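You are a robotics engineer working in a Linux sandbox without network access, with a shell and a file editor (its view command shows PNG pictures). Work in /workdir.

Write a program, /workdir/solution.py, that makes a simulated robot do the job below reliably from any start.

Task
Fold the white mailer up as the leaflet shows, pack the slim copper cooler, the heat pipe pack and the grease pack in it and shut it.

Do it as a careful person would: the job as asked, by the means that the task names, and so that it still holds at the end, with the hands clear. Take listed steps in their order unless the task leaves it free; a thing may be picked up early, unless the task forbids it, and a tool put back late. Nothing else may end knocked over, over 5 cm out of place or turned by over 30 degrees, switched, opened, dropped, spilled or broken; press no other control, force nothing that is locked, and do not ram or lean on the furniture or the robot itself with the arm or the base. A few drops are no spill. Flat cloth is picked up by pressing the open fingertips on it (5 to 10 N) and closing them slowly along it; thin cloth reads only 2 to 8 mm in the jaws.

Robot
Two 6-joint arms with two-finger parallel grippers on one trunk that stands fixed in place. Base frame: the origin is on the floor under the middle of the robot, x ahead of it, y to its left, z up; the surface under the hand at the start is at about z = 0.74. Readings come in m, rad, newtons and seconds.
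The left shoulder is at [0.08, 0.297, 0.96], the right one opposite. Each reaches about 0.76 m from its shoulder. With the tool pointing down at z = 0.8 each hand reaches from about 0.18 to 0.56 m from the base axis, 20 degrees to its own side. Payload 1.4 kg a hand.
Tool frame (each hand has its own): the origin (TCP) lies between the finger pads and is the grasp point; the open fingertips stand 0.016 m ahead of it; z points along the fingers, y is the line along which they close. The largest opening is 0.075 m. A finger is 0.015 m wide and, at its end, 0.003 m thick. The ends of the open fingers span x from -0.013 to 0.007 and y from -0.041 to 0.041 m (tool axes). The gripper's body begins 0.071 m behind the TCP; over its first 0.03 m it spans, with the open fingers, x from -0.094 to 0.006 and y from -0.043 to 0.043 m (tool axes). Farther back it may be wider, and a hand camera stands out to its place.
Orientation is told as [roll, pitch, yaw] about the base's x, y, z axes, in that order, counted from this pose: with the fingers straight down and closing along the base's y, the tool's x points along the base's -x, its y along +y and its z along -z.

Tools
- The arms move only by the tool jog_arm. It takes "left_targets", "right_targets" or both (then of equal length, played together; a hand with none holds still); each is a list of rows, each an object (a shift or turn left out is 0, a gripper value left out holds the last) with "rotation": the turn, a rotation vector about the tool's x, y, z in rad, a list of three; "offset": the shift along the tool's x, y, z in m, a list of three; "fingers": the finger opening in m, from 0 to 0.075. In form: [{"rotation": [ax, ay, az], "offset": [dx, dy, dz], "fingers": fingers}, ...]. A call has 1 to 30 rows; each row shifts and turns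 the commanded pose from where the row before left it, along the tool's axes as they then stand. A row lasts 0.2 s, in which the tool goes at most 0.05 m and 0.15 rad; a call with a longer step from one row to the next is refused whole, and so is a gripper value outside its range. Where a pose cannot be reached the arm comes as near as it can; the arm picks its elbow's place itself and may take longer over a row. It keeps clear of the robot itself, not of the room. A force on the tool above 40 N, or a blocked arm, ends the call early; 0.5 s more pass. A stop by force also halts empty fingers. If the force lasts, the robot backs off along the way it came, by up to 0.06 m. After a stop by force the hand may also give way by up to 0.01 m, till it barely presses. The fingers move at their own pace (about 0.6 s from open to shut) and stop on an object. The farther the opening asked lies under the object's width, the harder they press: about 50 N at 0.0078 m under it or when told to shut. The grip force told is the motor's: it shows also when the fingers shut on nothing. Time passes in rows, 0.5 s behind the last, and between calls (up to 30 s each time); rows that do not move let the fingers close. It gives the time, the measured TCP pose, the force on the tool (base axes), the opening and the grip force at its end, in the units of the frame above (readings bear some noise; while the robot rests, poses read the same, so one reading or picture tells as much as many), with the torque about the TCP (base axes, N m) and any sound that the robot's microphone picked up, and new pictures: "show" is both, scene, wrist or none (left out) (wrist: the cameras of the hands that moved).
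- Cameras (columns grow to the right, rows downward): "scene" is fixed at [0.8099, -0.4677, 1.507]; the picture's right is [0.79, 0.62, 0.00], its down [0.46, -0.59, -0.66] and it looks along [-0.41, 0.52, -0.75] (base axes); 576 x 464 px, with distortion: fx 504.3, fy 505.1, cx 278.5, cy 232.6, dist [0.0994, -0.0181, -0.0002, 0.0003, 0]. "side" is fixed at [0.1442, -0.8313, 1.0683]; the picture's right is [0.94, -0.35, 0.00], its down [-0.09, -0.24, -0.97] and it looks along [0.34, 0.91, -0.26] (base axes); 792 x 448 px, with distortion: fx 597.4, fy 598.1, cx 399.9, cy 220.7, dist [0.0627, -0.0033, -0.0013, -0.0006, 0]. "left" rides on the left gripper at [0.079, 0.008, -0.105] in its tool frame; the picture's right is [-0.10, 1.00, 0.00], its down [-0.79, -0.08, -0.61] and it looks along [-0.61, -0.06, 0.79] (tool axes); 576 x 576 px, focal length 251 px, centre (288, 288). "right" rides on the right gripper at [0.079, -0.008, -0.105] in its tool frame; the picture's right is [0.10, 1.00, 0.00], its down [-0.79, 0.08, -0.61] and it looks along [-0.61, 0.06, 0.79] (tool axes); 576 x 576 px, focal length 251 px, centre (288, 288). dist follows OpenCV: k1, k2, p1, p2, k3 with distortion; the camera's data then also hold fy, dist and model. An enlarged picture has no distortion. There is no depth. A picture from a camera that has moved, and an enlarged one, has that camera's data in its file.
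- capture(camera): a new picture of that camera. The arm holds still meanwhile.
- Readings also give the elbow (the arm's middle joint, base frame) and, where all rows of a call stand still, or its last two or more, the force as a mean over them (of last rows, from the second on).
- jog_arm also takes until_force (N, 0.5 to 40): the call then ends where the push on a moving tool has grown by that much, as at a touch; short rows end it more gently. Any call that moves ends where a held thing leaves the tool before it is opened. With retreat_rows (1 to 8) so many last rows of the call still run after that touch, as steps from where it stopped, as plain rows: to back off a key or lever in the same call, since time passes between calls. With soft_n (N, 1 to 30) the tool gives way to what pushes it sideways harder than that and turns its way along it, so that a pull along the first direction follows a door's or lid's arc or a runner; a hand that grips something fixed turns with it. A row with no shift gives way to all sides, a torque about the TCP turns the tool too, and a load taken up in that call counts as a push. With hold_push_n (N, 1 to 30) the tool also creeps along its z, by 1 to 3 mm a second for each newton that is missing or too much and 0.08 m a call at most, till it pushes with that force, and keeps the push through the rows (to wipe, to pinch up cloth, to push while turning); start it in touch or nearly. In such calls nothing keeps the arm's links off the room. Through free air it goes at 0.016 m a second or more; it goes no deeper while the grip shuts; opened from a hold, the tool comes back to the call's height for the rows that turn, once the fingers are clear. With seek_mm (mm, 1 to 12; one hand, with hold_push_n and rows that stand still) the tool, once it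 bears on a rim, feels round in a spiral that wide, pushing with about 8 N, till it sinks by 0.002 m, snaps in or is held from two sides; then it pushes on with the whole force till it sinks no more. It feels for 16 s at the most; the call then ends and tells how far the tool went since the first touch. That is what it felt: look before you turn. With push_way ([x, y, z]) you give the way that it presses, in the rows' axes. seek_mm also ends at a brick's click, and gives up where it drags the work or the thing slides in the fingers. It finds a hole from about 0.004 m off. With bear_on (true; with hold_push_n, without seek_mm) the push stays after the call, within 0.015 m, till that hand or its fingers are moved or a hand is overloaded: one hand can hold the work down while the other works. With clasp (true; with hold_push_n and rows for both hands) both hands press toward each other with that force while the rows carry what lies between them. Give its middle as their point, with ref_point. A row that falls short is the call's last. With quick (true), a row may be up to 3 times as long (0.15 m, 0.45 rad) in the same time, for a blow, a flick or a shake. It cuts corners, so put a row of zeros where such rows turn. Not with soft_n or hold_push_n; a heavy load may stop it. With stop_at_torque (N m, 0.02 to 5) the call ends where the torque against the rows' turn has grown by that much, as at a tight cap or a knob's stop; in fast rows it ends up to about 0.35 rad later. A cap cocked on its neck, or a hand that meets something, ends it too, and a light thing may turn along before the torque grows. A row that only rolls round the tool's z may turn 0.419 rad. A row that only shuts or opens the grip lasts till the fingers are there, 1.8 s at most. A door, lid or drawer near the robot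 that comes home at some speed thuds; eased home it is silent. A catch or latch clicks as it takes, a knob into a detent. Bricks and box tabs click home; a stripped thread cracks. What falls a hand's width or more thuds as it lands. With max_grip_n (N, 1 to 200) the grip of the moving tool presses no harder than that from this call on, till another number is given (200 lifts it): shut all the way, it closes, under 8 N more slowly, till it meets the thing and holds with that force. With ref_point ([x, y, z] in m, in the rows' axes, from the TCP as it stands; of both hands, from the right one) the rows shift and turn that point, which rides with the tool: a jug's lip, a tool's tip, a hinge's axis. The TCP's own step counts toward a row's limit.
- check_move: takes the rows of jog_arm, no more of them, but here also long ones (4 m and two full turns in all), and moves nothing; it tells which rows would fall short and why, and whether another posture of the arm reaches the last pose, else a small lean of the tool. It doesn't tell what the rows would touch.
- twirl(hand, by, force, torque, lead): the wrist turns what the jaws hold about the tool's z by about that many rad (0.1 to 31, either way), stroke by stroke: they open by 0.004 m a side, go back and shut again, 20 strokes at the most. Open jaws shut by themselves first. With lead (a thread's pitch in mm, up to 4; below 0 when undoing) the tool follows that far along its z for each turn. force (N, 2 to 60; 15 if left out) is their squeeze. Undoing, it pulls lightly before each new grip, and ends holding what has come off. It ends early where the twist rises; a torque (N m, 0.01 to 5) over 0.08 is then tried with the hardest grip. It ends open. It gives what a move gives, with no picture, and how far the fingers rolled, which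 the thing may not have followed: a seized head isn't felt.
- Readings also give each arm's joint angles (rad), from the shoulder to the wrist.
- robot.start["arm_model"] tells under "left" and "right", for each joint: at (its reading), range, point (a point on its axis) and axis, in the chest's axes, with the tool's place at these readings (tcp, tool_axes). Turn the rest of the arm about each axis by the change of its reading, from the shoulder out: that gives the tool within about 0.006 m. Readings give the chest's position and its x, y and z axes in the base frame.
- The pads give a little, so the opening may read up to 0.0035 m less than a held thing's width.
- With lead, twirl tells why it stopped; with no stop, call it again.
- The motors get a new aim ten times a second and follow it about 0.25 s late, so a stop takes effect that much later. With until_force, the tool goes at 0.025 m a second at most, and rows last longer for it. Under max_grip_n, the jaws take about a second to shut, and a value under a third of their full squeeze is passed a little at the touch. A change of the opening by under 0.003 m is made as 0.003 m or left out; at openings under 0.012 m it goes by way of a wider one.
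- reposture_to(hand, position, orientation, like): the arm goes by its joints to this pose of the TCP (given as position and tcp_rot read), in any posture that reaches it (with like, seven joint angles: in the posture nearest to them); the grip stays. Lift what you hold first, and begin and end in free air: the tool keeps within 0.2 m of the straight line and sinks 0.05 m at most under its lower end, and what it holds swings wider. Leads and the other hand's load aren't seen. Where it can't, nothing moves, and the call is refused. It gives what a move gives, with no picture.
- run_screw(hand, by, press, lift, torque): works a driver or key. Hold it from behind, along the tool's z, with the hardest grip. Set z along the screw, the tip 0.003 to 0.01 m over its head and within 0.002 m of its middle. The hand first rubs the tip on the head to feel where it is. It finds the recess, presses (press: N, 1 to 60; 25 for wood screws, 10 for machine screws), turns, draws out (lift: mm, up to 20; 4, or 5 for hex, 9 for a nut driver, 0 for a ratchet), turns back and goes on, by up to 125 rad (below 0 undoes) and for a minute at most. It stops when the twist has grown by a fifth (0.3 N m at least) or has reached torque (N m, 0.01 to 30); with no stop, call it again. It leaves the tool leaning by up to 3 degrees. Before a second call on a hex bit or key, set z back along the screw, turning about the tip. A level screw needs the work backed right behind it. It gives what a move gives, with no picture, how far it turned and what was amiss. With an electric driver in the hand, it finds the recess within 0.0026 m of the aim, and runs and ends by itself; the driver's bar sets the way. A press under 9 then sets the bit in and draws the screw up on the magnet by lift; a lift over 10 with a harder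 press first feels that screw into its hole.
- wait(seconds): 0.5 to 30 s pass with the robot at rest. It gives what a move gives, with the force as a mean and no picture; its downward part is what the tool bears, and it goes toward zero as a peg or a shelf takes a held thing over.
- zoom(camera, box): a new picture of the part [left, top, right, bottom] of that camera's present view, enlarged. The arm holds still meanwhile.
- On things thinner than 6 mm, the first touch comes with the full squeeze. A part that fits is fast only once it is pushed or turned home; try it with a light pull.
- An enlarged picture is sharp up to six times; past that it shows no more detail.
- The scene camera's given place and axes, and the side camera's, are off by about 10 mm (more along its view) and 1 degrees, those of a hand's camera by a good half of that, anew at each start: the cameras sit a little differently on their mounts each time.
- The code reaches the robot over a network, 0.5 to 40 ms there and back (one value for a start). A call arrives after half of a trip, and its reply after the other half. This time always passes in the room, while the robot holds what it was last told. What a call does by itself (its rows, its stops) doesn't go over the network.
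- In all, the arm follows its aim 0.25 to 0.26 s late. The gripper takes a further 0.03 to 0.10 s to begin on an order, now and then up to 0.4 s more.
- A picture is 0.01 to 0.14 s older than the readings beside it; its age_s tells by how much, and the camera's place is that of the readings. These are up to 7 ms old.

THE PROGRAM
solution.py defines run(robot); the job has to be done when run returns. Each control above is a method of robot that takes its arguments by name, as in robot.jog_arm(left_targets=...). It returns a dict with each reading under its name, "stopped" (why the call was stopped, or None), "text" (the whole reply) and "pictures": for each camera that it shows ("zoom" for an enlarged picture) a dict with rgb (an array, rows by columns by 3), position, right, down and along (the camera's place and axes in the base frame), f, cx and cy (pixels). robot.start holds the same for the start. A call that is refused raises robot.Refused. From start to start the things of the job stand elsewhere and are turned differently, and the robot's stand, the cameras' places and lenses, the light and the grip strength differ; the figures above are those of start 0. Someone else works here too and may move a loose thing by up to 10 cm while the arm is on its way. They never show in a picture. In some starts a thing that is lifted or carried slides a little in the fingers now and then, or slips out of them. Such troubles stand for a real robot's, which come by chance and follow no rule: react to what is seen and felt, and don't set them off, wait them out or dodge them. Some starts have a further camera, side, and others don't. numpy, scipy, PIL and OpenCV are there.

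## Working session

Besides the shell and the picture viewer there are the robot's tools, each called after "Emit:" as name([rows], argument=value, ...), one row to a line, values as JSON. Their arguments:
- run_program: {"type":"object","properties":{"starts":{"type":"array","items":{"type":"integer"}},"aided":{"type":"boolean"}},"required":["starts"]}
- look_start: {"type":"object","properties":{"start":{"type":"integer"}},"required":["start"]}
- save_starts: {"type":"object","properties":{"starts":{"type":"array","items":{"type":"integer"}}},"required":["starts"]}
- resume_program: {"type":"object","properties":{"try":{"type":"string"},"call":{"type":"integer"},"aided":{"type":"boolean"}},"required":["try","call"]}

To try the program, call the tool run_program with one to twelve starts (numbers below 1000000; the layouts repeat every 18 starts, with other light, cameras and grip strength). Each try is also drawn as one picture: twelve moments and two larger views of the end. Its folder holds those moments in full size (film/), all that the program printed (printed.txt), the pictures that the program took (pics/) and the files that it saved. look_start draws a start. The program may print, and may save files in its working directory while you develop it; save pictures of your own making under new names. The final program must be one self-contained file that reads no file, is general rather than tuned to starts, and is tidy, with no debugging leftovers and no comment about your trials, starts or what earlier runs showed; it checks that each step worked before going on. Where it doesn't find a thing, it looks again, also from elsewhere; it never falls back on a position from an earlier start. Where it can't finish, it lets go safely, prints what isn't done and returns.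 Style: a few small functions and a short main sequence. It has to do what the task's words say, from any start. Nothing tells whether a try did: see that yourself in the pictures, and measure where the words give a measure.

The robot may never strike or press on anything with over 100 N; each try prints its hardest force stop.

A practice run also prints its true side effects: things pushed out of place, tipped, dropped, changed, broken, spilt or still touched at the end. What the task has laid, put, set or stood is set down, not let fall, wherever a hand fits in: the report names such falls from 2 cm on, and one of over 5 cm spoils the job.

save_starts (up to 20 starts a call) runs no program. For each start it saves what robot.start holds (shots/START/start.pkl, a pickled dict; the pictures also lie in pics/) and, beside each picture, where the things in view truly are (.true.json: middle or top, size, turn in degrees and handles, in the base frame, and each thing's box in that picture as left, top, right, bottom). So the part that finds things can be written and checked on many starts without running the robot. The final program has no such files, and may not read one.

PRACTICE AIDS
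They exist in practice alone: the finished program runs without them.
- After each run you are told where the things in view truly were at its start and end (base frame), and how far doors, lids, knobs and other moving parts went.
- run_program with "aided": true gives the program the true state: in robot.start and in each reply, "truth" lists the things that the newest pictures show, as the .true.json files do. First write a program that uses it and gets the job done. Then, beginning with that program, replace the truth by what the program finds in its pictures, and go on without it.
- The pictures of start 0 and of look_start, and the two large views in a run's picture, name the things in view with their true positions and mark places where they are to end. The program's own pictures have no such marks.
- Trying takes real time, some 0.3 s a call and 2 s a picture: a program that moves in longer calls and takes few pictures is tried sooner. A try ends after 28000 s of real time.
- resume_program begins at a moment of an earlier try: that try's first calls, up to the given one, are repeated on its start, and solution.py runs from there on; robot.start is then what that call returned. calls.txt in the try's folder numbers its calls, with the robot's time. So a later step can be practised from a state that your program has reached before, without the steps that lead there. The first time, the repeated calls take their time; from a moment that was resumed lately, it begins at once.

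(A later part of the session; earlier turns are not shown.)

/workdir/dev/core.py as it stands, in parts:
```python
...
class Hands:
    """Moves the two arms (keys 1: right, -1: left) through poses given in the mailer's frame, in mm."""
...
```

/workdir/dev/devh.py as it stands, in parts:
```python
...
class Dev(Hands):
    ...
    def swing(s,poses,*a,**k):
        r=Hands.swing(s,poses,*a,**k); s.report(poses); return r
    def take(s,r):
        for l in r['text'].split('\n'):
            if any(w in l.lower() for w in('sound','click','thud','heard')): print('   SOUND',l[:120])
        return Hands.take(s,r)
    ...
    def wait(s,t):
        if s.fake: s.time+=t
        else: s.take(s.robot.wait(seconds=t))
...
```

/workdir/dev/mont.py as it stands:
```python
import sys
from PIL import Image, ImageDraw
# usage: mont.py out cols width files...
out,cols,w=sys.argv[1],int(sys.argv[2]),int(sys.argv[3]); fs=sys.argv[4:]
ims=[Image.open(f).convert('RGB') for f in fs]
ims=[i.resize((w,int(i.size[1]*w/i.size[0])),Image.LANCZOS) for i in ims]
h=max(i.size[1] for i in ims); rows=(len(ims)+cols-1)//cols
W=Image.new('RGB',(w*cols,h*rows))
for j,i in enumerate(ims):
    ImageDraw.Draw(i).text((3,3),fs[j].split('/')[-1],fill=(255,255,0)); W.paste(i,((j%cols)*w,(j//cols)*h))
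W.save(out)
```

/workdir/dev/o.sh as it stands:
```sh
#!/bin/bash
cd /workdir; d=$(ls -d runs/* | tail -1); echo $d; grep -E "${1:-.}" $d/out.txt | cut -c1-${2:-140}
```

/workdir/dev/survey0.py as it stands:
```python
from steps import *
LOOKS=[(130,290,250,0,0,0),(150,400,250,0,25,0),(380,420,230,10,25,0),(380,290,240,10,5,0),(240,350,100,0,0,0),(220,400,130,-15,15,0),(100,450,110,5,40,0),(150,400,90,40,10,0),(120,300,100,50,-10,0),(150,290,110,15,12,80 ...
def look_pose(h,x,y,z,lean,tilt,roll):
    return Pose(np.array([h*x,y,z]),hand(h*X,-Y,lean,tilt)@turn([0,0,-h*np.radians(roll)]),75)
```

Emit:
run_program(starts=[0,2,7,9,11,12,17,3], aided=true)

```text
start 0: the program crashed; ended at 2 s after 3 calls; force stops 0; side effects: none; picture: runs/070_start0/film.png
truly, at the start (base frame, m): white mailer middle [0.306, 0.029, 0.741], turned -98.0 degrees; slim copper cooler middle [0.273, 0.392, 0.748], turned -38.0 degrees; white mailer inside top [0.31, 0.028, 0.743], turned -98.0 degrees; heat pipe pack middle [0.433, -0.296, 0.748], turned 123.0 degrees; grease pack middle [0.486, 0.25, 0.748], turned -15.0 degrees; white mailer left inner wall middle [0.335, 0.228, 0.741], turned to 0.0 degrees (shut 90.0, open 0.0); white mailer left wall top middle [0.33, 0.192, 0.741], turned to 0.0 degrees (shut 90.0, open 0.0); white mailer left outer wall middle [0.325, 0.155, 0.741], turned to -0.0 degrees (shut 90.0, open 0.0); white mailer left back ear middle [0.411, 0.129, 0.741], turned to 0.0 degrees (shut 90.0, open 0.0); white mailer left front ear middle [0.235, 0.156, 0.741], turned to -0.0 degrees (shut 90.0, open 0.0); white mailer right outer wall middle [0.287, -0.097, 0.741], turned to -0.0 degrees (shut 90.0, open 0.0); white mailer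 right front ear middle [0.201, -0.072, 0.741], turned to -0.0 degrees (shut 90.0, open 0.0); white mailer right wall top middle [0.282, -0.134, 0.741], turned to 0.0 degrees (shut 90.0, open 0.0); white mailer right inner wall middle [0.277, -0.171, 0.741], turned to 0.0 degrees (shut 90.0, open 0.0); white mailer right back ear middle [0.377, -0.098, 0.741], turned to 0.0 degrees (shut 90.0, open 0.0); white mailer front wall middle [0.217, 0.042, 0.741], turned to 0.0 degrees (shut 90.0, open 0.0)
truly, at the end (base frame, m): white mailer middle [0.306, 0.029, 0.741], turned -98.0 degrees; slim copper cooler middle [0.273, 0.392, 0.748], turned -38.0 degrees; white mailer inside top [0.31, 0.028, 0.743], turned -98.0 degrees; heat pipe pack middle [0.433, -0.296, 0.748], turned 123.0 degrees; grease pack middle [0.486, 0.25, 0.748], turned -15.0 degrees; white mailer right wall top middle [0.282, -0.134, 0.741], turned to 0.0 degrees (shut 90.0, open 0.0); white mailer right outer wall middle [0.287, -0.097, 0.741], turned to -0.0 degrees (shut 90.0, open 0.0); white mailer left outer wall middle [0.325, 0.155, 0.741], turned to -0.0 degrees (shut 90.0, open 0.0); white mailer right inner wall middle [0.277, -0.171, 0.741], turned to 0.0 degrees (shut 90.0, open 0.0); white mailer left front ear middle [0.235, 0.156, 0.741], turned to -0.0 degrees (shut 90.0, open 0.0); white mailer left wall top middle [0.33, 0.192, 0.741], turned to 0.0 degrees (shut 90.0, open 0.0); white mailer right back ear middle [0.377, -0.098, 0.741], turned to 0.0 degrees (shut 90.0, open 0.0); white mailer front wall middle [0.217, 0.042, 0.741], turned to 0.0 degrees (shut 90.0, open 0.0); white mailer right front ear middle [0.201, -0.072, 0.741], turned to -0.0 degrees (shut 90.0,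 open 0.0); white mailer left inner wall middle [0.335, 0.228, 0.741], turned to 0.0 degrees (shut 90.0, open 0.0); white mailer left back ear middle [0.411, 0.129, 0.741], turned to 0.0 degrees (shut 90.0, open 0.0)
truly, parts that move: white mailer left inner wall turns from 90 (shut) to 0 (open) degrees: 0 at the start, 0 to 0 on the way, 0 at the end; white mailer left wall top turns from 90 (shut) to 0 (open) degrees: 0 at the start, 0 to 0 on the way, 0 at the end; white mailer left outer wall turns from 90 (shut) to 0 (open) degrees: -0 at the start, -0 to -0 on the way, -0 at the end; white mailer left back ear turns from 90 (shut) to 0 (open) degrees: 0 at the start, 0 to 0 on the way, 0 at the end; white mailer left front ear turns from 90 (shut) to 0 (open) degrees: -0 at the start, -0 to -0 on the way, -0 at the end; white mailer right outer wall turns from 90 (shut) to 0 (open) degrees: -0 at the start, -0 to -0 on the way, -0 at the end; white mailer right front ear turns from 90 (shut) to 0 (open) degrees: -0 at the start, -0 to -0 on the way, -0 at the end; white mailer right wall top turns from 90 (shut) to 0 (open) degrees: 0 at the start, 0 to 0 on the way, 0 at the end
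Traceback (most recent call last):
  File "solution.py", line 10, in run
    a=b.arm[h]; q=a.q.copy(); r=b.take(robot.capture(camera=a.name)); print(h,np.degrees(a.q-q).round(2),r['pictures'][a.name]['age_s'])
                                ~~~~~~^^^^^^^^^^^^^^^^^^^^^^^^^^^^^^
  File "/workdir/dev/core.py", line 114, in take
    for a in s.arm.values(): a.read(reply)
                             ~~~~~~^^^^^^^
  File "/workdir/dev/core.py", line 59, in read
    s.q=np.array(r[s.name+'_joint angles'])[JOINTS]; s.width=r[s.name+'_grip_width']*1e3
                 ~^^^^^^^^^^^^^^^^^^^^^^^^
KeyError: 'right_joint angles'

start 2: the program crashed; ended at 2 s after 3 calls; force stops 0; side effects: none; picture: runs/070_start2/film.png
truly, at the start (base frame, m): white mailer middle [0.361, 0.12, 0.741], turned -117.0 degrees; slim copper cooler middle [0.249, 0.358, 0.748], turned -173.0 degrees; white mailer inside top [0.365, 0.118, 0.743], turned -117.0 degrees; heat pipe pack middle [0.463, -0.206, 0.748], turned -147.0 degrees; grease pack middle [0.441, 0.445, 0.748], turned -70.0 degrees; white mailer right wall top middle [0.287, -0.027, 0.741], turned to 0.0 degrees (shut 90.0, open 0.0); white mailer right inner wall middle [0.271, -0.06, 0.741], turned to 0.0 degrees (shut 90.0, open 0.0); white mailer left front ear middle [0.333, 0.263, 0.741], turned to -0.0 degrees (shut 90.0, open 0.0); white mailer right outer wall middle [0.304, 0.006, 0.741], turned to -0.0 degrees (shut 90.0, open 0.0); white mailer right front ear middle [0.23, 0.057, 0.741], turned to -0.0 degrees (shut 90.0, open 0.0); white mailer right back ear middle [0.389, -0.023, 0.741], turned to 0.0 degrees (shut 90.0, open 0.0); white mailer left outer wall middle [0.418,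 0.234, 0.741], turned to -0.0 degrees (shut 90.0, open 0.0); white mailer left wall top middle [0.435, 0.267, 0.741], turned to 0.0 degrees (shut 90.0, open 0.0); white mailer front wall middle [0.28, 0.16, 0.741], turned to 0.0 degrees (shut 90.0, open 0.0); white mailer left inner wall middle [0.451, 0.3, 0.741], turned to 0.0 degrees (shut 90.0, open 0.0); white mailer right lid wing middle [0.473, -0.056, 0.741], turned to 0.0 degrees (shut 90.0, open 0.0)
truly, at the end (base frame, m): white mailer middle [0.361, 0.12, 0.741], turned -117.0 degrees; slim copper cooler middle [0.249, 0.358, 0.748], turned -173.0 degrees; white mailer inside top [0.365, 0.118, 0.743], turned -117.0 degrees; heat pipe pack middle [0.463, -0.206, 0.748], turned -147.0 degrees; grease pack middle [0.441, 0.445, 0.748], turned -70.0 degrees; white mailer front wall middle [0.28, 0.16, 0.741], turned to 0.0 degrees (shut 90.0, open 0.0); white mailer right inner wall middle [0.271, -0.06, 0.741], turned to 0.0 degrees (shut 90.0, open 0.0); white mailer right front ear middle [0.23, 0.057, 0.741], turned to -0.0 degrees (shut 90.0, open 0.0); white mailer right wall top middle [0.287, -0.027, 0.741], turned to 0.0 degrees (shut 90.0, open 0.0); white mailer right outer wall middle [0.304, 0.006, 0.741], turned to -0.0 degrees (shut 90.0, open 0.0); white mailer left front ear middle [0.333, 0.263, 0.741], turned to -0.0 degrees (shut 90.0, open 0.0); white mailer right back ear middle [0.389, -0.023, 0.741], turned to 0.0 degrees (shut 90.0, open 0.0); white mailer back wall middle [0.442, 0.079, 0.741], turned to -0.0 degrees (shut 90.0, open 0.0); white mailer left outer wall middle [0.418, 0.234, 0.741], turned to -0.0 degrees (shut 90.0, open 0.0); white mailer right lid wing middle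 [0.473, -0.056, 0.741], turned to 0.0 degrees (shut 90.0, open 0.0); white mailer left wall top middle [0.435, 0.267, 0.741], turned to 0.0 degrees (shut 90.0, open 0.0)
truly, parts that move: white mailer right wall top turns from 90 (shut) to 0 (open) degrees: 0 at the start, 0 to 0 on the way, 0 at the end; white mailer right inner wall turns from 90 (shut) to 0 (open) degrees: 0 at the start, 0 to 0 on the way, 0 at the end; white mailer left front ear turns from 90 (shut) to 0 (open) degrees: -0 at the start, -0 to -0 on the way, -0 at the end; white mailer right outer wall turns from 90 (shut) to 0 (open) degrees: -0 at the start, -0 to -0 on the way, -0 at the end; white mailer right front ear turns from 90 (shut) to 0 (open) degrees: -0 at the start, -0 to -0 on the way, -0 at the end; white mailer right back ear turns from 90 (shut) to 0 (open) degrees: 0 at the start, 0 to 0 on the way, 0 at the end; white mailer left outer wall turns from 90 (shut) to 0 (open) degrees: -0 at the start, -0 to -0 on the way, -0 at the end; white mailer left wall top turns from 90 (shut) to 0 (open) degrees: 0 at the start, 0 to 0 on the way, 0 at the end
Traceback (most recent call last):
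  File "solution.py", line 10, in run
    a=b.arm[h]; q=a.q.copy(); r=b.take(robot.capture(camera=a.name)); print(h,np.degrees(a.q-q).round(2),r['pictures'][a.name]['age_s'])
                                ~~~~~~^^^^^^^^^^^^^^^^^^^^^^^^^^^^^^
  File "/workdir/dev/core.py", line 114, in take
    for a in s.arm.values(): a.read(reply)
                             ~~~~~~^^^^^^^
  File "/workdir/dev/core.py", line 59, in read
    s.q=np.array(r[s.name+'_joint angles'])[JOINTS]; s.width=r[s.name+'_grip_width']*1e3
                 ~^^^^^^^^^^^^^^^^^^^^^^^^
KeyError: 'right_joint angles'

start 7: the program crashed; ended at 1 s after 3 calls; force stops 0; side effects: none; picture: runs/070_start7/film.png
truly, at the start (base frame, m): white mailer middle [0.42, -0.009, 0.741], turned -144.0 degrees; slim copper cooler middle [0.383, 0.181, 0.748], turned 0.0 degrees; white mailer inside top [0.423, -0.012, 0.743], turned -144.0 degrees; heat pipe pack middle [0.46, -0.437, 0.748], turned -154.0 degrees; grease pack middle [0.464, 0.262, 0.748], turned -36.0 degrees; white mailer right wall top middle [0.287, -0.106, 0.741], turned to 0.0 degrees (shut 90.0, open 0.0); white mailer right outer wall middle [0.317, -0.084, 0.741], turned to -0.0 degrees (shut 90.0, open 0.0); white mailer right inner wall middle [0.257, -0.127, 0.741], turned to 0.0 degrees (shut 90.0, open 0.0); white mailer right back ear middle [0.379, -0.149, 0.741], turned to 0.0 degrees (shut 90.0, open 0.0); white mailer front wall middle [0.367, 0.064, 0.741], turned to 0.0 degrees (shut 90.0, open 0.0); white mailer right front ear middle [0.275, -0.004, 0.741], turned to -0.0 degrees (shut 90.0, open 0.0); white mailer right lid wing middle [0.438, -0.217, 0.741], turned to 0.0 degrees (shut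 90.0, open 0.0); white mailer back wall middle [0.473, -0.083, 0.741], turned to -0.0 degrees (shut 90.0, open 0.0); white mailer left front ear middle [0.461, 0.131, 0.741], turned to -0.0 degrees (shut 90.0, open 0.0); white mailer lid middle [0.525, -0.155, 0.741], turned to -0.0 degrees (shut 90.0, open 0.0); white mailer left outer wall middle [0.524, 0.066, 0.741], turned to -0.0 degrees (shut 90.0, open 0.0)
truly, at the end (base frame, m): white mailer middle [0.42, -0.009, 0.741], turned -144.0 degrees; slim copper cooler middle [0.383, 0.181, 0.748], turned 0.0 degrees; white mailer inside top [0.423, -0.012, 0.743], turned -144.0 degrees; heat pipe pack middle [0.46, -0.437, 0.748], turned -154.0 degrees; grease pack middle [0.464, 0.262, 0.748], turned -36.0 degrees; white mailer right wall top middle [0.287, -0.106, 0.741], turned to 0.0 degrees (shut 90.0, open 0.0); white mailer right outer wall middle [0.317, -0.084, 0.741], turned to -0.0 degrees (shut 90.0, open 0.0); white mailer right inner wall middle [0.257, -0.127, 0.741], turned to 0.0 degrees (shut 90.0, open 0.0); white mailer right back ear middle [0.379, -0.149, 0.741], turned to 0.0 degrees (shut 90.0, open 0.0); white mailer front wall middle [0.367, 0.064, 0.741], turned to 0.0 degrees (shut 90.0, open 0.0); white mailer right front ear middle [0.275, -0.004, 0.741], turned to -0.0 degrees (shut 90.0, open 0.0); white mailer left front ear middle [0.461, 0.131, 0.741], turned to -0.0 degrees (shut 90.0, open 0.0); white mailer right lid wing middle [0.438, -0.217, 0.741], turned to 0.0 degrees (shut 90.0, open 0.0); white mailer back wall middle [0.473, -0.083, 0.741], turned to -0.0 degrees (shut 90.0, open 0.0); white mailer lid middle [0.525, -0.155, 0.741], turned to -0.0 degrees (shut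 90.0, open 0.0); white mailer left outer wall middle [0.524, 0.066, 0.741], turned to -0.0 degrees (shut 90.0, open 0.0)
truly, parts that move: white mailer right wall top turns from 90 (shut) to 0 (open) degrees: 0 at the start, 0 to 0 on the way, 0 at the end; white mailer right outer wall turns from 90 (shut) to 0 (open) degrees: -0 at the start, -0 to -0 on the way, -0 at the end; white mailer right inner wall turns from 90 (shut) to 0 (open) degrees: 0 at the start, 0 to 0 on the way, 0 at the end; white mailer right back ear turns from 90 (shut) to 0 (open) degrees: 0 at the start, 0 to 0 on the way, 0 at the end; white mailer front wall turns from 90 (shut) to 0 (open) degrees: 0 at the start, 0 to 0 on the way, 0 at the end; white mailer right front ear turns from 90 (shut) to 0 (open) degrees: -0 at the start, -0 to -0 on the way, -0 at the end; white mailer right lid wing turns from 90 (shut) to 0 (open) degrees: 0 at the start, 0 to 0 on the way, 0 at the end; white mailer back wall turns from 90 (shut) to 0 (open) degrees: -0 at the start, -0 to -0 on the way, -0 at the end
Traceback (most recent call last):
  File "solution.py", line 10, in run
    a=b.arm[h]; q=a.q.copy(); r=b.take(robot.capture(camera=a.name)); print(h,np.degrees(a.q-q).round(2),r['pictures'][a.name]['age_s'])
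                                ~~~~~~^^^^^^^^^^^^^^^^^^^^^^^^^^^^^^
  File "/workdir/dev/core.py", line 114, in take
    for a in s.arm.values(): a.read(reply)
                             ~~~~~~^^^^^^^
  File "/workdir/dev/core.py", line 59, in read
    s.q=np.array(r[s.name+'_joint angles'])[JOINTS]; s.width=r[s.name+'_grip_width']*1e3
                 ~^^^^^^^^^^^^^^^^^^^^^^^^
KeyError: 'right_joint angles'

start 9: the program crashed; ended at 3 s after 3 calls; force stops 0; side effects: none; picture: runs/070_start9/film.png
truly, at the start (base frame, m): white mailer middle [0.435, 0.132, 0.741], turned 150.0 degrees; slim copper cooler middle [0.475, 0.448, 0.748], turned -98.0 degrees; white mailer inside top [0.433, 0.128, 0.743], turned 150.0 degrees; heat pipe pack middle [0.307, -0.225, 0.748], turned 76.0 degrees; grease pack middle [0.294, 0.363, 0.748], turned 178.0 degrees; white mailer right lid wing middle [0.252, 0.031, 0.741], turned to 0.0 degrees (shut 90.0, open 0.0); white mailer lid middle [0.345, -0.023, 0.741], turned to -0.0 degrees (shut 90.0, open 0.0); white mailer tuck flap middle [0.302, -0.097, 0.741], turned to -0.0 degrees (shut 90.0, open 0.0); white mailer right back ear middle [0.291, 0.113, 0.741], turned to 0.0 degrees (shut 90.0, open 0.0); white mailer back wall middle [0.39, 0.054, 0.741], turned to -0.0 degrees (shut 90.0, open 0.0); white mailer right front ear middle [0.381, 0.267, 0.741], turned to -0.0 degrees (shut 90.0, open 0.0); white mailer right inner wall middle [0.261, 0.233, 0.741], turned to 0.0 degrees (shut 90.0, open 0.0); white mailer right wall top middle [0.293, 0.215, 0.741], turned to 0.0 degrees (shut 90.0, open 0.0); white mailer left lid wing middle [0.438, -0.077, 0.741], turned to 0.0 degrees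 (shut 90.0, open 0.0); white mailer right outer wall middle [0.325, 0.196, 0.741], turned to -0.0 degrees (shut 90.0, open 0.0); white mailer left back ear middle [0.49, -0.003, 0.741], turned to 0.0 degrees (shut 90.0, open 0.0)
truly, at the end (base frame, m): white mailer middle [0.435, 0.132, 0.741], turned 150.0 degrees; slim copper cooler middle [0.475, 0.448, 0.748], turned -98.0 degrees; white mailer inside top [0.433, 0.128, 0.743], turned 150.0 degrees; heat pipe pack middle [0.307, -0.225, 0.748], turned 76.0 degrees; grease pack middle [0.294, 0.363, 0.748], turned 178.0 degrees; white mailer right back ear middle [0.291, 0.113, 0.741], turned to 0.0 degrees (shut 90.0, open 0.0); white mailer tuck flap middle [0.302, -0.097, 0.741], turned to -0.0 degrees (shut 90.0, open 0.0); white mailer right outer wall middle [0.325, 0.196, 0.741], turned to -0.0 degrees (shut 90.0, open 0.0); white mailer right wall top middle [0.293, 0.215, 0.741], turned to 0.0 degrees (shut 90.0, open 0.0); white mailer right lid wing middle [0.252, 0.031, 0.741], turned to 0.0 degrees (shut 90.0, open 0.0); white mailer right inner wall middle [0.261, 0.233, 0.741], turned to 0.0 degrees (shut 90.0, open 0.0); white mailer back wall middle [0.39, 0.054, 0.741], turned to -0.0 degrees (shut 90.0, open 0.0); white mailer lid middle [0.345, -0.023, 0.741], turned to -0.0 degrees (shut 90.0, open 0.0); white mailer left lid wing middle [0.438, -0.077, 0.741], turned to 0.0 degrees (shut 90.0, open 0.0); white mailer right front ear middle [0.381, 0.267, 0.741], turned to -0.0 degrees (shut 90.0, open 0.0); white mailer front wall middle [0.481, 0.21, 0.741], turned to 0.0 degrees (shut 90.0, open 0.0)
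truly, parts that move: white mailer right lid wing turns from 90 (shut) to 0 (open) degrees: 0 at the start, 0 to 0 on the way, 0 at the end; white mailer lid turns from 90 (shut) to 0 (open) degrees: -0 at the start, -0 to -0 on the way, -0 at the end; white mailer tuck flap turns from 90 (shut) to 0 (open) degrees: -0 at the start, -0 to -0 on the way, -0 at the end; white mailer right back ear turns from 90 (shut) to 0 (open) degrees: 0 at the start, 0 to 0 on the way, 0 at the end; white mailer back wall turns from 90 (shut) to 0 (open) degrees: -0 at the start, -0 to -0 on the way, -0 at the end; white mailer right front ear turns from 90 (shut) to 0 (open) degrees: -0 at the start, -0 to -0 on the way, -0 at the end; white mailer right inner wall turns from 90 (shut) to 0 (open) degrees: 0 at the start, 0 to 0 on the way, 0 at the end; white mailer right wall top turns from 90 (shut) to 0 (open) degrees: 0 at the start, 0 to 0 on the way, 0 at the end
Traceback (most recent call last):
  File "solution.py", line 10, in run
    a=b.arm[h]; q=a.q.copy(); r=b.take(robot.capture(camera=a.name)); print(h,np.degrees(a.q-q).round(2),r['pictures'][a.name]['age_s'])
                                ~~~~~~^^^^^^^^^^^^^^^^^^^^^^^^^^^^^^
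  File "/workdir/dev/core.py", line 114, in take
    for a in s.arm.values(): a.read(reply)
                             ~~~~~~^^^^^^^
  File "/workdir/dev/core.py", line 59, in read
    s.q=np.array(r[s.name+'_joint angles'])[JOINTS]; s.width=r[s.name+'_grip_width']*1e3
                 ~^^^^^^^^^^^^^^^^^^^^^^^^
KeyError: 'right_joint angles'

start 11: the program crashed; ended at 2 s after 3 calls; force stops 0; side effects: none; picture: runs/070_start11/film.png
truly, at the start (base frame, m): white mailer middle [0.394, 0.074, 0.741], turned 95.0 degrees; slim copper cooler middle [0.273, 0.38, 0.748], turned -28.0 degrees; white mailer inside top [0.39, 0.074, 0.743], turned 95.0 degrees; heat pipe pack middle [0.391, -0.262, 0.748], turned 59.0 degrees; grease pack middle [0.455, 0.414, 0.748], turned 38.0 degrees; white mailer right wall top middle [0.38, 0.238, 0.741], turned to 0.0 degrees (shut 90.0, open 0.0); white mailer right back ear middle [0.295, 0.181, 0.741], turned to 0.0 degrees (shut 90.0, open 0.0); white mailer left back ear middle [0.315, -0.048, 0.741], turned to 0.0 degrees (shut 90.0, open 0.0); white mailer left lid wing middle [0.224, -0.048, 0.741], turned to 0.0 degrees (shut 90.0, open 0.0); white mailer right outer wall middle [0.383, 0.201, 0.741], turned to -0.0 degrees (shut 90.0, open 0.0); white mailer right inner wall middle [0.377, 0.275, 0.741], turned to 0.0 degrees (shut 90.0, open 0.0); white mailer back wall middle [0.303, 0.066, 0.741], turned to -0.0 degrees (shut 90.0, open 0.0); white mailer lid middle [0.215, 0.059, 0.741], turned to -0.0 degrees (shut 90.0, open 0.0); white mailer right lid wing middle [0.206, 0.166, 0.741], turned to 0.0 degrees (shut 90.0, open 0.0); white mailer left outer wall middle [0.405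, -0.053, 0.741], turned to -0.0 degrees (shut 90.0, open 0.0); white mailer right front ear middle [0.473, 0.196, 0.741], turned to -0.0 degrees (shut 90.0, open 0.0)
truly, at the end (base frame, m): white mailer middle [0.394, 0.074, 0.741], turned 95.0 degrees; slim copper cooler middle [0.273, 0.38, 0.748], turned -28.0 degrees; white mailer inside top [0.39, 0.074, 0.743], turned 95.0 degrees; heat pipe pack middle [0.391, -0.262, 0.748], turned 59.0 degrees; grease pack middle [0.455, 0.414, 0.748], turned 38.0 degrees; white mailer back wall middle [0.303, 0.066, 0.741], turned to -0.0 degrees (shut 90.0, open 0.0); white mailer right back ear middle [0.295, 0.181, 0.741], turned to 0.0 degrees (shut 90.0, open 0.0); white mailer left back ear middle [0.315, -0.048, 0.741], turned to 0.0 degrees (shut 90.0, open 0.0); white mailer right lid wing middle [0.206, 0.166, 0.741], turned to 0.0 degrees (shut 90.0, open 0.0); white mailer lid middle [0.215, 0.059, 0.741], turned to -0.0 degrees (shut 90.0, open 0.0); white mailer left lid wing middle [0.224, -0.048, 0.741], turned to 0.0 degrees (shut 90.0, open 0.0); white mailer right outer wall middle [0.383, 0.201, 0.741], turned to -0.0 degrees (shut 90.0, open 0.0); white mailer left inner wall middle [0.411, -0.127, 0.741], turned to 0.0 degrees (shut 90.0, open 0.0); white mailer left wall top middle [0.408, -0.09, 0.741], turned to 0.0 degrees (shut 90.0, open 0.0); white mailer left outer wall middle [0.405, -0.053, 0.741], turned to -0.0 degrees (shut 90.0, open 0.0); white mailer right wall top middle [0.38, 0.238, 0.741], turned to 0.0 degrees (shut 90.0, open 0.0)
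truly, parts that move: white mailer right wall top turns from 90 (shut) to 0 (open) degrees: 0 at the start, 0 to 0 on the way, 0 at the end; white mailer right back ear turns from 90 (shut) to 0 (open) degrees: 0 at the start, 0 to 0 on the way, 0 at the end; white mailer left back ear turns from 90 (shut) to 0 (open) degrees: 0 at the start, 0 to 0 on the way, 0 at the end; white mailer left lid wing turns from 90 (shut) to 0 (open) degrees: 0 at the start, 0 to 0 on the way, 0 at the end; white mailer right outer wall turns from 90 (shut) to 0 (open) degrees: -0 at the start, -0 to -0 on the way, -0 at the end; white mailer right inner wall turns from 90 (shut) to 0 (open) degrees: 0 at the start, 0 to 0 on the way, 0 at the end; white mailer back wall turns from 90 (shut) to 0 (open) degrees: -0 at the start, -0 to -0 on the way, -0 at the end; white mailer lid turns from 90 (shut) to 0 (open) degrees: -0 at the start, -0 to -0 on the way, -0 at the end
Traceback (most recent call last):
  File "solution.py", line 10, in run
    a=b.arm[h]; q=a.q.copy(); r=b.take(robot.capture(camera=a.name)); print(h,np.degrees(a.q-q).round(2),r['pictures'][a.name]['age_s'])
                                ~~~~~~^^^^^^^^^^^^^^^^^^^^^^^^^^^^^^
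  File "/workdir/dev/core.py", line 114, in take
    for a in s.arm.values(): a.read(reply)
                             ~~~~~~^^^^^^^
  File "/workdir/dev/core.py", line 59, in read
    s.q=np.array(r[s.name+'_joint angles'])[JOINTS]; s.width=r[s.name+'_grip_width']*1e3
                 ~^^^^^^^^^^^^^^^^^^^^^^^^
KeyError: 'right_joint angles'

start 12: the program crashed; ended at 1 s after 3 calls; force stops 0; side effects: none; picture: runs/070_start12/film.png
truly, at the start (base frame, m): white mailer middle [0.473, -0.092, 0.741], turned 5.0 degrees; slim copper cooler middle [0.35, 0.232, 0.748], turned 120.0 degrees; white mailer inside top [0.473, -0.088, 0.743], turned 5.0 degrees; heat pipe pack middle [0.487, -0.336, 0.748], turned 19.0 degrees; grease pack middle [0.586, 0.291, 0.748], turned -166.0 degrees; white mailer left wall top middle [0.309, -0.106, 0.741], turned to -0.0 degrees (shut 90.0, open 0.0); white mailer left outer wall middle [0.346, -0.103, 0.741], turned to -0.0 degrees (shut 90.0, open 0.0); white mailer left inner wall middle [0.272, -0.109, 0.741], turned to -0.0 degrees (shut 90.0, open 0.0); white mailer left lid wing middle [0.352, 0.078, 0.741], turned to 0.0 degrees (shut 90.0, open 0.0); white mailer left front ear middle [0.366, -0.19, 0.741], turned to -0.0 degrees (shut 90.0, open 0.0); white mailer left back ear middle [0.351, -0.013, 0.741], turned to 0.0 degrees (shut 90.0, open 0.0); white mailer lid middle [0.459, 0.087, 0.741], turned to -0.0 degrees (shut 90.0, open 0.0); white mailer tuck flap middle [0.452, 0.172, 0.741], turned to -0.0 degrees (shut 90.0, open 0.0); white mailer front wall middle [0.48, -0.182, 0.741], turned to 0.0 degrees (shut 90.0, open 0.0); white mailer back wall middle [0.466,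 -0.002, 0.741], turned to -0.0 degrees (shut 90.0, open 0.0); white mailer right lid wing middle [0.565, 0.095, 0.741], turned to 0.0 degrees (shut 90.0, open 0.0)
truly, at the end (base frame, m): white mailer middle [0.473, -0.092, 0.741], turned 5.0 degrees; slim copper cooler middle [0.35, 0.232, 0.748], turned 120.0 degrees; white mailer inside top [0.473, -0.088, 0.743], turned 5.0 degrees; heat pipe pack middle [0.487, -0.336, 0.748], turned 19.0 degrees; grease pack middle [0.586, 0.291, 0.748], turned -166.0 degrees; white mailer left wall top middle [0.309, -0.106, 0.741], turned to -0.0 degrees (shut 90.0, open 0.0); white mailer left inner wall middle [0.272, -0.109, 0.741], turned to -0.0 degrees (shut 90.0, open 0.0); white mailer left outer wall middle [0.346, -0.103, 0.741], turned to -0.0 degrees (shut 90.0, open 0.0); white mailer left lid wing middle [0.352, 0.078, 0.741], turned to 0.0 degrees (shut 90.0, open 0.0); white mailer left front ear middle [0.366, -0.19, 0.741], turned to -0.0 degrees (shut 90.0, open 0.0); white mailer left back ear middle [0.351, -0.013, 0.741], turned to 0.0 degrees (shut 90.0, open 0.0); white mailer tuck flap middle [0.452, 0.172, 0.741], turned to -0.0 degrees (shut 90.0, open 0.0); white mailer lid middle [0.459, 0.087, 0.741], turned to -0.0 degrees (shut 90.0, open 0.0); white mailer front wall middle [0.48, -0.182, 0.741], turned to 0.0 degrees (shut 90.0, open 0.0); white mailer back wall middle [0.466, -0.002, 0.741], turned to -0.0 degrees (shut 90.0, open 0.0); white mailer right lid wing middle [0.565, 0.095, 0.741], turned to 0.0 degrees (shut 90.0, open 0.0)
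truly, parts that move: white mailer left wall top turns from 90 (shut) to 0 (open) degrees: -0 at the start, -0 to -0 on the way, -0 at the end; white mailer left outer wall turns from 90 (shut) to 0 (open) degrees: -0 at the start, -0 to -0 on the way, -0 at the end; white mailer left inner wall turns from 90 (shut) to 0 (open) degrees: -0 at the start, -0 to -0 on the way, -0 at the end; white mailer left lid wing turns from 90 (shut) to 0 (open) degrees: 0 at the start, 0 to 0 on the way, 0 at the end; white mailer left front ear turns from 90 (shut) to 0 (open) degrees: -0 at the start, -0 to -0 on the way, -0 at the end; white mailer left back ear turns from 90 (shut) to 0 (open) degrees: 0 at the start, 0 to 0 on the way, 0 at the end; white mailer lid turns from 90 (shut) to 0 (open) degrees: -0 at the start, -0 to -0 on the way, -0 at the end; white mailer tuck flap turns from 90 (shut) to 0 (open) degrees: -0 at the start, -0 to -0 on the way, -0 at the end
Traceback (most recent call last):
  File "solution.py", line 10, in run
    a=b.arm[h]; q=a.q.copy(); r=b.take(robot.capture(camera=a.name)); print(h,np.degrees(a.q-q).round(2),r['pictures'][a.name]['age_s'])
                                ~~~~~~^^^^^^^^^^^^^^^^^^^^^^^^^^^^^^
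  File "/workdir/dev/core.py", line 114, in take
    for a in s.arm.values(): a.read(reply)
                             ~~~~~~^^^^^^^
  File "/workdir/dev/core.py", line 59, in read
    s.q=np.array(r[s.name+'_joint angles'])[JOINTS]; s.width=r[s.name+'_grip_width']*1e3
                 ~^^^^^^^^^^^^^^^^^^^^^^^^
KeyError: 'right_joint angles'

start 17: the program crashed; ended at 2 s after 3 calls; force stops 0; side effects: none; picture: runs/070_start17/film.png
truly, at the start (base frame, m): white mailer middle [0.329, -0.156, 0.741], turned -36.0 degrees; slim copper cooler middle [0.306, 0.162, 0.748], turned -31.0 degrees; white mailer inside top [0.331, -0.153, 0.743], turned -36.0 degrees; heat pipe pack middle [0.315, -0.38, 0.748], turned 13.0 degrees; grease pack middle [0.549, 0.224, 0.748], turned 176.0 degrees; white mailer right front ear middle [0.37, -0.296, 0.741], turned to -0.0 degrees (shut 90.0, open 0.0); white mailer left lid wing middle [0.346, 0.052, 0.741], turned to 0.0 degrees (shut 90.0, open 0.0); white mailer front wall middle [0.276, -0.229, 0.741], turned to 0.0 degrees (shut 90.0, open 0.0); white mailer left back ear middle [0.287, -0.016, 0.741], turned to 0.0 degrees (shut 90.0, open 0.0); white mailer right outer wall middle [0.432, -0.23, 0.741], turned to -0.0 degrees (shut 90.0, open 0.0); white mailer right wall top middle [0.463, -0.252, 0.741], turned to 0.0 degrees (shut 90.0, open 0.0); white mailer right inner wall middle [0.492, -0.274, 0.741], turned to 0.0 degrees (shut 90.0, open 0.0); white mailer left wall top middle [0.195, -0.06, 0.741], turned to -0.0 degrees (shut 90.0, open 0.0); white mailer left inner wall middle [0.165, -0.038, 0.741], turned to -0.0 degrees (shut 90.0, open 0.0); white mailer left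 outer wall middle [0.225, -0.082, 0.741], turned to -0.0 degrees (shut 90.0, open 0.0); white mailer right back ear middle [0.474, -0.151, 0.741], turned to 0.0 degrees (shut 90.0, open 0.0)
truly, at the end (base frame, m): white mailer middle [0.329, -0.156, 0.741], turned -36.0 degrees; slim copper cooler middle [0.306, 0.162, 0.748], turned -31.0 degrees; white mailer inside top [0.331, -0.153, 0.743], turned -36.0 degrees; heat pipe pack middle [0.315, -0.38, 0.748], turned 13.0 degrees; grease pack middle [0.549, 0.224, 0.748], turned 176.0 degrees; white mailer left outer wall middle [0.225, -0.082, 0.741], turned to -0.0 degrees (shut 90.0, open 0.0); white mailer left lid wing middle [0.346, 0.052, 0.741], turned to 0.0 degrees (shut 90.0, open 0.0); white mailer back wall middle [0.382, -0.082, 0.741], turned to -0.0 degrees (shut 90.0, open 0.0); white mailer front wall middle [0.276, -0.229, 0.741], turned to 0.0 degrees (shut 90.0, open 0.0); white mailer left back ear middle [0.287, -0.016, 0.741], turned to 0.0 degrees (shut 90.0, open 0.0); white mailer left front ear middle [0.183, -0.161, 0.741], turned to -0.0 degrees (shut 90.0, open 0.0); white mailer left wall top middle [0.195, -0.06, 0.741], turned to -0.0 degrees (shut 90.0, open 0.0); white mailer left inner wall middle [0.165, -0.038, 0.741], turned to -0.0 degrees (shut 90.0, open 0.0); white mailer right outer wall middle [0.432, -0.23, 0.741], turned to -0.0 degrees (shut 90.0, open 0.0); white mailer right back ear middle [0.474, -0.151, 0.741], turned to 0.0 degrees (shut 90.0, open 0.0); white mailer lid middle [0.433, -0.01, 0.741], turned to -0.0 degrees (shut 90.0, open 0.0)
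truly, parts that move: white mailer right front ear turns from 90 (shut) to 0 (open) degrees: -0 at the start, -0 to -0 on the way, -0 at the end; white mailer left lid wing turns from 90 (shut) to 0 (open) degrees: 0 at the start, 0 to 0 on the way, 0 at the end; white mailer front wall turns from 90 (shut) to 0 (open) degrees: 0 at the start, 0 to 0 on the way, 0 at the end; white mailer left back ear turns from 90 (shut) to 0 (open) degrees: 0 at the start, 0 to 0 on the way, 0 at the end; white mailer right outer wall turns from 90 (shut) to 0 (open) degrees: -0 at the start, -0 to -0 on the way, -0 at the end; white mailer right wall top turns from 90 (shut) to 0 (open) degrees: 0 at the start, 0 to 0 on the way, 0 at the end; white mailer right inner wall turns from 90 (shut) to 0 (open) degrees: 0 at the start, 0 to 0 on the way, 0 at the end; white mailer left wall top turns from 90 (shut) to 0 (open) degrees: -0 at the start, -0 to -0 on the way, -0 at the end
Traceback (most recent call last):
  File "solution.py", line 10, in run
    a=b.arm[h]; q=a.q.copy(); r=b.take(robot.capture(camera=a.name)); print(h,np.degrees(a.q-q).round(2),r['pictures'][a.name]['age_s'])
                                ~~~~~~^^^^^^^^^^^^^^^^^^^^^^^^^^^^^^
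  File "/workdir/dev/core.py", line 114, in take
    for a in s.arm.values(): a.read(reply)
                             ~~~~~~^^^^^^^
  File "/workdir/dev/core.py", line 59, in read
    s.q=np.array(r[s.name+'_joint angles'])[JOINTS]; s.width=r[s.name+'_grip_width']*1e3
                 ~^^^^^^^^^^^^^^^^^^^^^^^^
KeyError: 'right_joint angles'

start 3: the program crashed; ended at 1 s after 3 calls; force stops 0; side effects: none; picture: runs/070_start3/film.png
truly, at the start (base frame, m): white mailer middle [0.456, -0.01, 0.741], turned -116.0 degrees; slim copper cooler middle [0.63, 0.434, 0.748], turned 148.0 degrees; white mailer inside top [0.46, -0.012, 0.743], turned -116.0 degrees; heat pipe pack middle [0.641, -0.262, 0.748], turned -97.0 degrees; grease pack middle [0.441, 0.235, 0.748], turned -49.0 degrees; white mailer right front ear middle [0.326, -0.075, 0.741], turned to -0.0 degrees (shut 90.0, open 0.0); white mailer right outer wall middle [0.401, -0.125, 0.741], turned to -0.0 degrees (shut 90.0, open 0.0); white mailer right wall top middle [0.384, -0.158, 0.741], turned to 0.0 degrees (shut 90.0, open 0.0); white mailer right inner wall middle [0.368, -0.191, 0.741], turned to 0.0 degrees (shut 90.0, open 0.0); white mailer front wall middle [0.375, 0.029, 0.741], turned to 0.0 degrees (shut 90.0, open 0.0); white mailer right back ear middle [0.486, -0.153, 0.741], turned to 0.0 degrees (shut 90.0, open 0.0); white mailer left front ear middle [0.427, 0.132, 0.741], turned to -0.0 degrees (shut 90.0, open 0.0); white mailer back wall middle [0.538, -0.05, 0.741], turned to -0.0 degrees (shut 90.0, open 0.0); white mailer right lid wing middle [0.571, -0.185, 0.741], turned to 0.0 degrees (shut 90.0, open 0.0); white mailer left outer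 wall middle [0.512, 0.105, 0.741], turned to -0.0 degrees (shut 90.0, open 0.0); white mailer left wall top middle [0.528, 0.138, 0.741], turned to 0.0 degrees (shut 90.0, open 0.0)
truly, at the end (base frame, m): white mailer middle [0.456, -0.01, 0.741], turned -116.0 degrees; slim copper cooler middle [0.63, 0.434, 0.748], turned 148.0 degrees; white mailer inside top [0.46, -0.012, 0.743], turned -116.0 degrees; heat pipe pack middle [0.641, -0.262, 0.748], turned -97.0 degrees; grease pack middle [0.441, 0.235, 0.748], turned -49.0 degrees; white mailer right front ear middle [0.326, -0.075, 0.741], turned to -0.0 degrees (shut 90.0, open 0.0); white mailer right wall top middle [0.384, -0.158, 0.741], turned to 0.0 degrees (shut 90.0, open 0.0); white mailer right inner wall middle [0.368, -0.191, 0.741], turned to 0.0 degrees (shut 90.0, open 0.0); white mailer right outer wall middle [0.401, -0.125, 0.741], turned to -0.0 degrees (shut 90.0, open 0.0); white mailer front wall middle [0.375, 0.029, 0.741], turned to 0.0 degrees (shut 90.0, open 0.0); white mailer left front ear middle [0.427, 0.132, 0.741], turned to -0.0 degrees (shut 90.0, open 0.0); white mailer right back ear middle [0.486, -0.153, 0.741], turned to 0.0 degrees (shut 90.0, open 0.0); white mailer left outer wall middle [0.512, 0.105, 0.741], turned to -0.0 degrees (shut 90.0, open 0.0); white mailer left wall top middle [0.528, 0.138, 0.741], turned to 0.0 degrees (shut 90.0, open 0.0); white mailer left inner wall middle [0.545, 0.171, 0.741], turned to 0.0 degrees (shut 90.0, open 0.0); white mailer back wall middle [0.538, -0.05, 0.741], turned to -0.0 degrees (shut 90.0, open 0.0)
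truly, parts that move: white mailer right front ear turns from 90 (shut) to 0 (open) degrees: -0 at the start, -0 to -0 on the way, -0 at the end; white mailer right outer wall turns from 90 (shut) to 0 (open) degrees: -0 at the start, -0 to -0 on the way, -0 at the end; white mailer right wall top turns from 90 (shut) to 0 (open) degrees: 0 at the start, 0 to 0 on the way, 0 at the end; white mailer right inner wall turns from 90 (shut) to 0 (open) degrees: 0 at the start, 0 to 0 on the way, 0 at the end; white mailer front wall turns from 90 (shut) to 0 (open) degrees: 0 at the start, 0 to 0 on the way, 0 at the end; white mailer right back ear turns from 90 (shut) to 0 (open) degrees: 0 at the start, 0 to 0 on the way, 0 at the end; white mailer left front ear turns from 90 (shut) to 0 (open) degrees: -0 at the start, -0 to -0 on the way, -0 at the end; white mailer back wall turns from 90 (shut) to 0 (open) degrees: -0 at the start, -0 to -0 on the way, -0 at the end
Traceback (most recent call last):
  File "solution.py", line 10, in run
    a=b.arm[h]; q=a.q.copy(); r=b.take(robot.capture(camera=a.name)); print(h,np.degrees(a.q-q).round(2),r['pictures'][a.name]['age_s'])
                                ~~~~~~^^^^^^^^^^^^^^^^^^^^^^^^^^^^^^
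  File "/workdir/dev/core.py", line 114, in take
    for a in s.arm.values(): a.read(reply)
                             ~~~~~~^^^^^^^
  File "/workdir/dev/core.py", line 59, in read
    s.q=np.array(r[s.name+'_joint angles'])[JOINTS]; s.width=r[s.name+'_grip_width']*1e3
                 ~^^^^^^^^^^^^^^^^^^^^^^^^
KeyError: 'right_joint angles'
```

```bash
cd /workdir; cat > solution.py <<'EOF'
import sys; sys.path.insert(0,'/workdir/dev')
from survey0 import *
import pickle
def run(robot):
    sys.stdout=open('out.txt','w')
    b=Hands(robot,robot.start); b.place=np.array([0,0,-np.pi/2]); log=[]
    for L in LOOKS:
        b.swing({h:[look_pose(h,*L)] for h in(1,-1)}); q={h:b.arm[h].q.copy() for h in(1,-1)}; b.take(robot.wait(seconds=0.5))
        for h in(1,-1):
            a=b.arm[h]; r=robot.capture(camera=a.name); print(h,np.degrees(a.q-q[h]).round(2),r['pictures'][a.name]['age_s'])
            log.append((h,a.q.copy(),r['pictures'][a.name],r.get('truth')))
    pickle.dump((robot.start,log),open('log.pkl','wb'))
EOF
```

```text
(no output)
```

Emit:
run_program(starts=[11], aided=true)

```text
start 11: the program ran to its end; ended at 40 s after 60 calls; force stops 0; side effects: none; picture: runs/071_start11/film.png
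truly, at the start (base frame, m): white mailer middle [0.394, 0.074, 0.741], turned 95.0 degrees; slim copper cooler middle [0.273, 0.38, 0.748], turned -28.0 degrees; white mailer inside top [0.39, 0.074, 0.743], turned 95.0 degrees; heat pipe pack middle [0.391, -0.262, 0.748], turned 59.0 degrees; grease pack middle [0.455, 0.414, 0.748], turned 38.0 degrees; white mailer right wall top middle [0.38, 0.238, 0.741], turned to 0.0 degrees (shut 90.0, open 0.0); white mailer right back ear middle [0.295, 0.181, 0.741], turned to 0.0 degrees (shut 90.0, open 0.0); white mailer left back ear middle [0.315, -0.048, 0.741], turned to 0.0 degrees (shut 90.0, open 0.0); white mailer left lid wing middle [0.224, -0.048, 0.741], turned to 0.0 degrees (shut 90.0, open 0.0); white mailer right outer wall middle [0.383, 0.201, 0.741], turned to -0.0 degrees (shut 90.0, open 0.0); white mailer right inner wall middle [0.377, 0.275, 0.741], turned to 0.0 degrees (shut 90.0, open 0.0); white mailer back wall middle [0.303, 0.066, 0.741], turned to -0.0 degrees (shut 90.0, open 0.0); white mailer lid middle [0.215, 0.059, 0.741], turned to -0.0 degrees (shut 90.0, open 0.0); white mailer right lid wing middle [0.206, 0.166, 0.741], turned to 0.0 degrees (shut 90.0, open 0.0); white mailer left outer wall middle [0.405, -0.053, 0.741], turned to -0.0 degrees (shut 90.0, open 0.0); white mailer right front ear middle [0.473, 0.196, 0.741], turned to -0.0 degrees (shut 90.0, open 0.0)
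truly, at the end (base frame, m): white mailer middle [0.394, 0.074, 0.741], turned 95.0 degrees; slim copper cooler middle [0.273, 0.38, 0.748], turned -28.0 degrees; white mailer inside top [0.39, 0.074, 0.743], turned 95.0 degrees; heat pipe pack middle [0.391, -0.262, 0.748], turned 59.0 degrees; grease pack middle [0.455, 0.414, 0.748], turned 38.0 degrees; white mailer left inner wall middle [0.411, -0.127, 0.741], turned to 0.0 degrees (shut 90.0, open 0.0); white mailer left wall top middle [0.408, -0.09, 0.741], turned to 0.0 degrees (shut 90.0, open 0.0); white mailer right outer wall middle [0.383, 0.201, 0.741], turned to -0.0 degrees (shut 90.0, open 0.0); white mailer left outer wall middle [0.405, -0.053, 0.741], turned to -0.0 degrees (shut 90.0, open 0.0); white mailer front wall middle [0.484, 0.082, 0.741], turned to 0.0 degrees (shut 90.0, open 0.0); white mailer right front ear middle [0.473, 0.196, 0.741], turned to -0.0 degrees (shut 90.0, open 0.0); white mailer back wall middle [0.303, 0.066, 0.741], turned to -0.0 degrees (shut 90.0, open 0.0); white mailer right back ear middle [0.295, 0.181, 0.741], turned to 0.0 degrees (shut 90.0, open 0.0); white mailer right wall top middle [0.38, 0.238, 0.741], turned to 0.0 degrees (shut 90.0, open 0.0); white mailer left back ear middle [0.315, -0.048, 0.741], turned to 0.0 degrees (shut 90.0, open 0.0); white mailer left front ear middle [0.492, -0.033, 0.741], turned to -0.0 degrees (shut 90.0, open 0.0)
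truly, parts that move: white mailer right wall top turns from 90 (shut) to 0 (open) degrees: 0 at the start, 0 to 0 on the way, 0 at the end; white mailer right back ear turns from 90 (shut) to 0 (open) degrees: 0 at the start, 0 to 0 on the way, 0 at the end; white mailer left back ear turns from 90 (shut) to 0 (open) degrees: 0 at the start, 0 to 0 on the way, 0 at the end; white mailer left lid wing turns from 90 (shut) to 0 (open) degrees: 0 at the start, 0 to 0 on the way, 0 at the end; white mailer right outer wall turns from 90 (shut) to 0 (open) degrees: -0 at the start, -0 to -0 on the way, -0 at the end; white mailer right inner wall turns from 90 (shut) to 0 (open) degrees: 0 at the start, 0 to 0 on the way, 0 at the end; white mailer back wall turns from 90 (shut) to 0 (open) degrees: -0 at the start, -0 to -0 on the way, -0 at the end; white mailer lid turns from 90 (shut) to 0 (open) degrees: -0 at the start, -0 to -0 on the way, -0 at the end
```

```bash
cd /workdir; dev/o.sh | head -12; d=$(ls -d runs/* | tail -1); ls $d/pics | head -5; python3 dev/mont.py pics/m.png 8 240 $(ls $d/pics/*.png | grep -E 'left|right' | tail -24)
```

```text
runs/071_start11
   UNREACHABLE 1 [130 290 250] 7.6 [32. 11. 86. 81. 90. 32.]
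   UNREACHABLE -1 [-130  290  250] 7.6 [32. 12. 86. 81. 90. 32.]
1 [-0.06  0.    0.06  0.   -0.11 -0.17] 0.105
-1 [0.   0.   0.   0.23 0.   0.29] 0.08
1 [ 0.    0.    0.   -0.11  0.11 -0.11] 0.086
-1 [ 0.    0.    0.11 -0.11  0.23 -0.11] 0.095
1 [ 0.    0.    0.   -0.11 -0.29 -0.23] 0.099
-1 [ 0.    0.    0.    0.   -0.17 -0.4 ] 0.075
1 [ 0.    0.    0.    0.11  0.11 -0.11] 0.104
-1 [0.   0.   0.   0.29 0.11 0.  ] 0.08
1 [ 0.    0.    0.   -0.17  0.11  0.34] 0.108
000_left.json
000_left.png
000_right.json
000_right.png
000_scene.json
```

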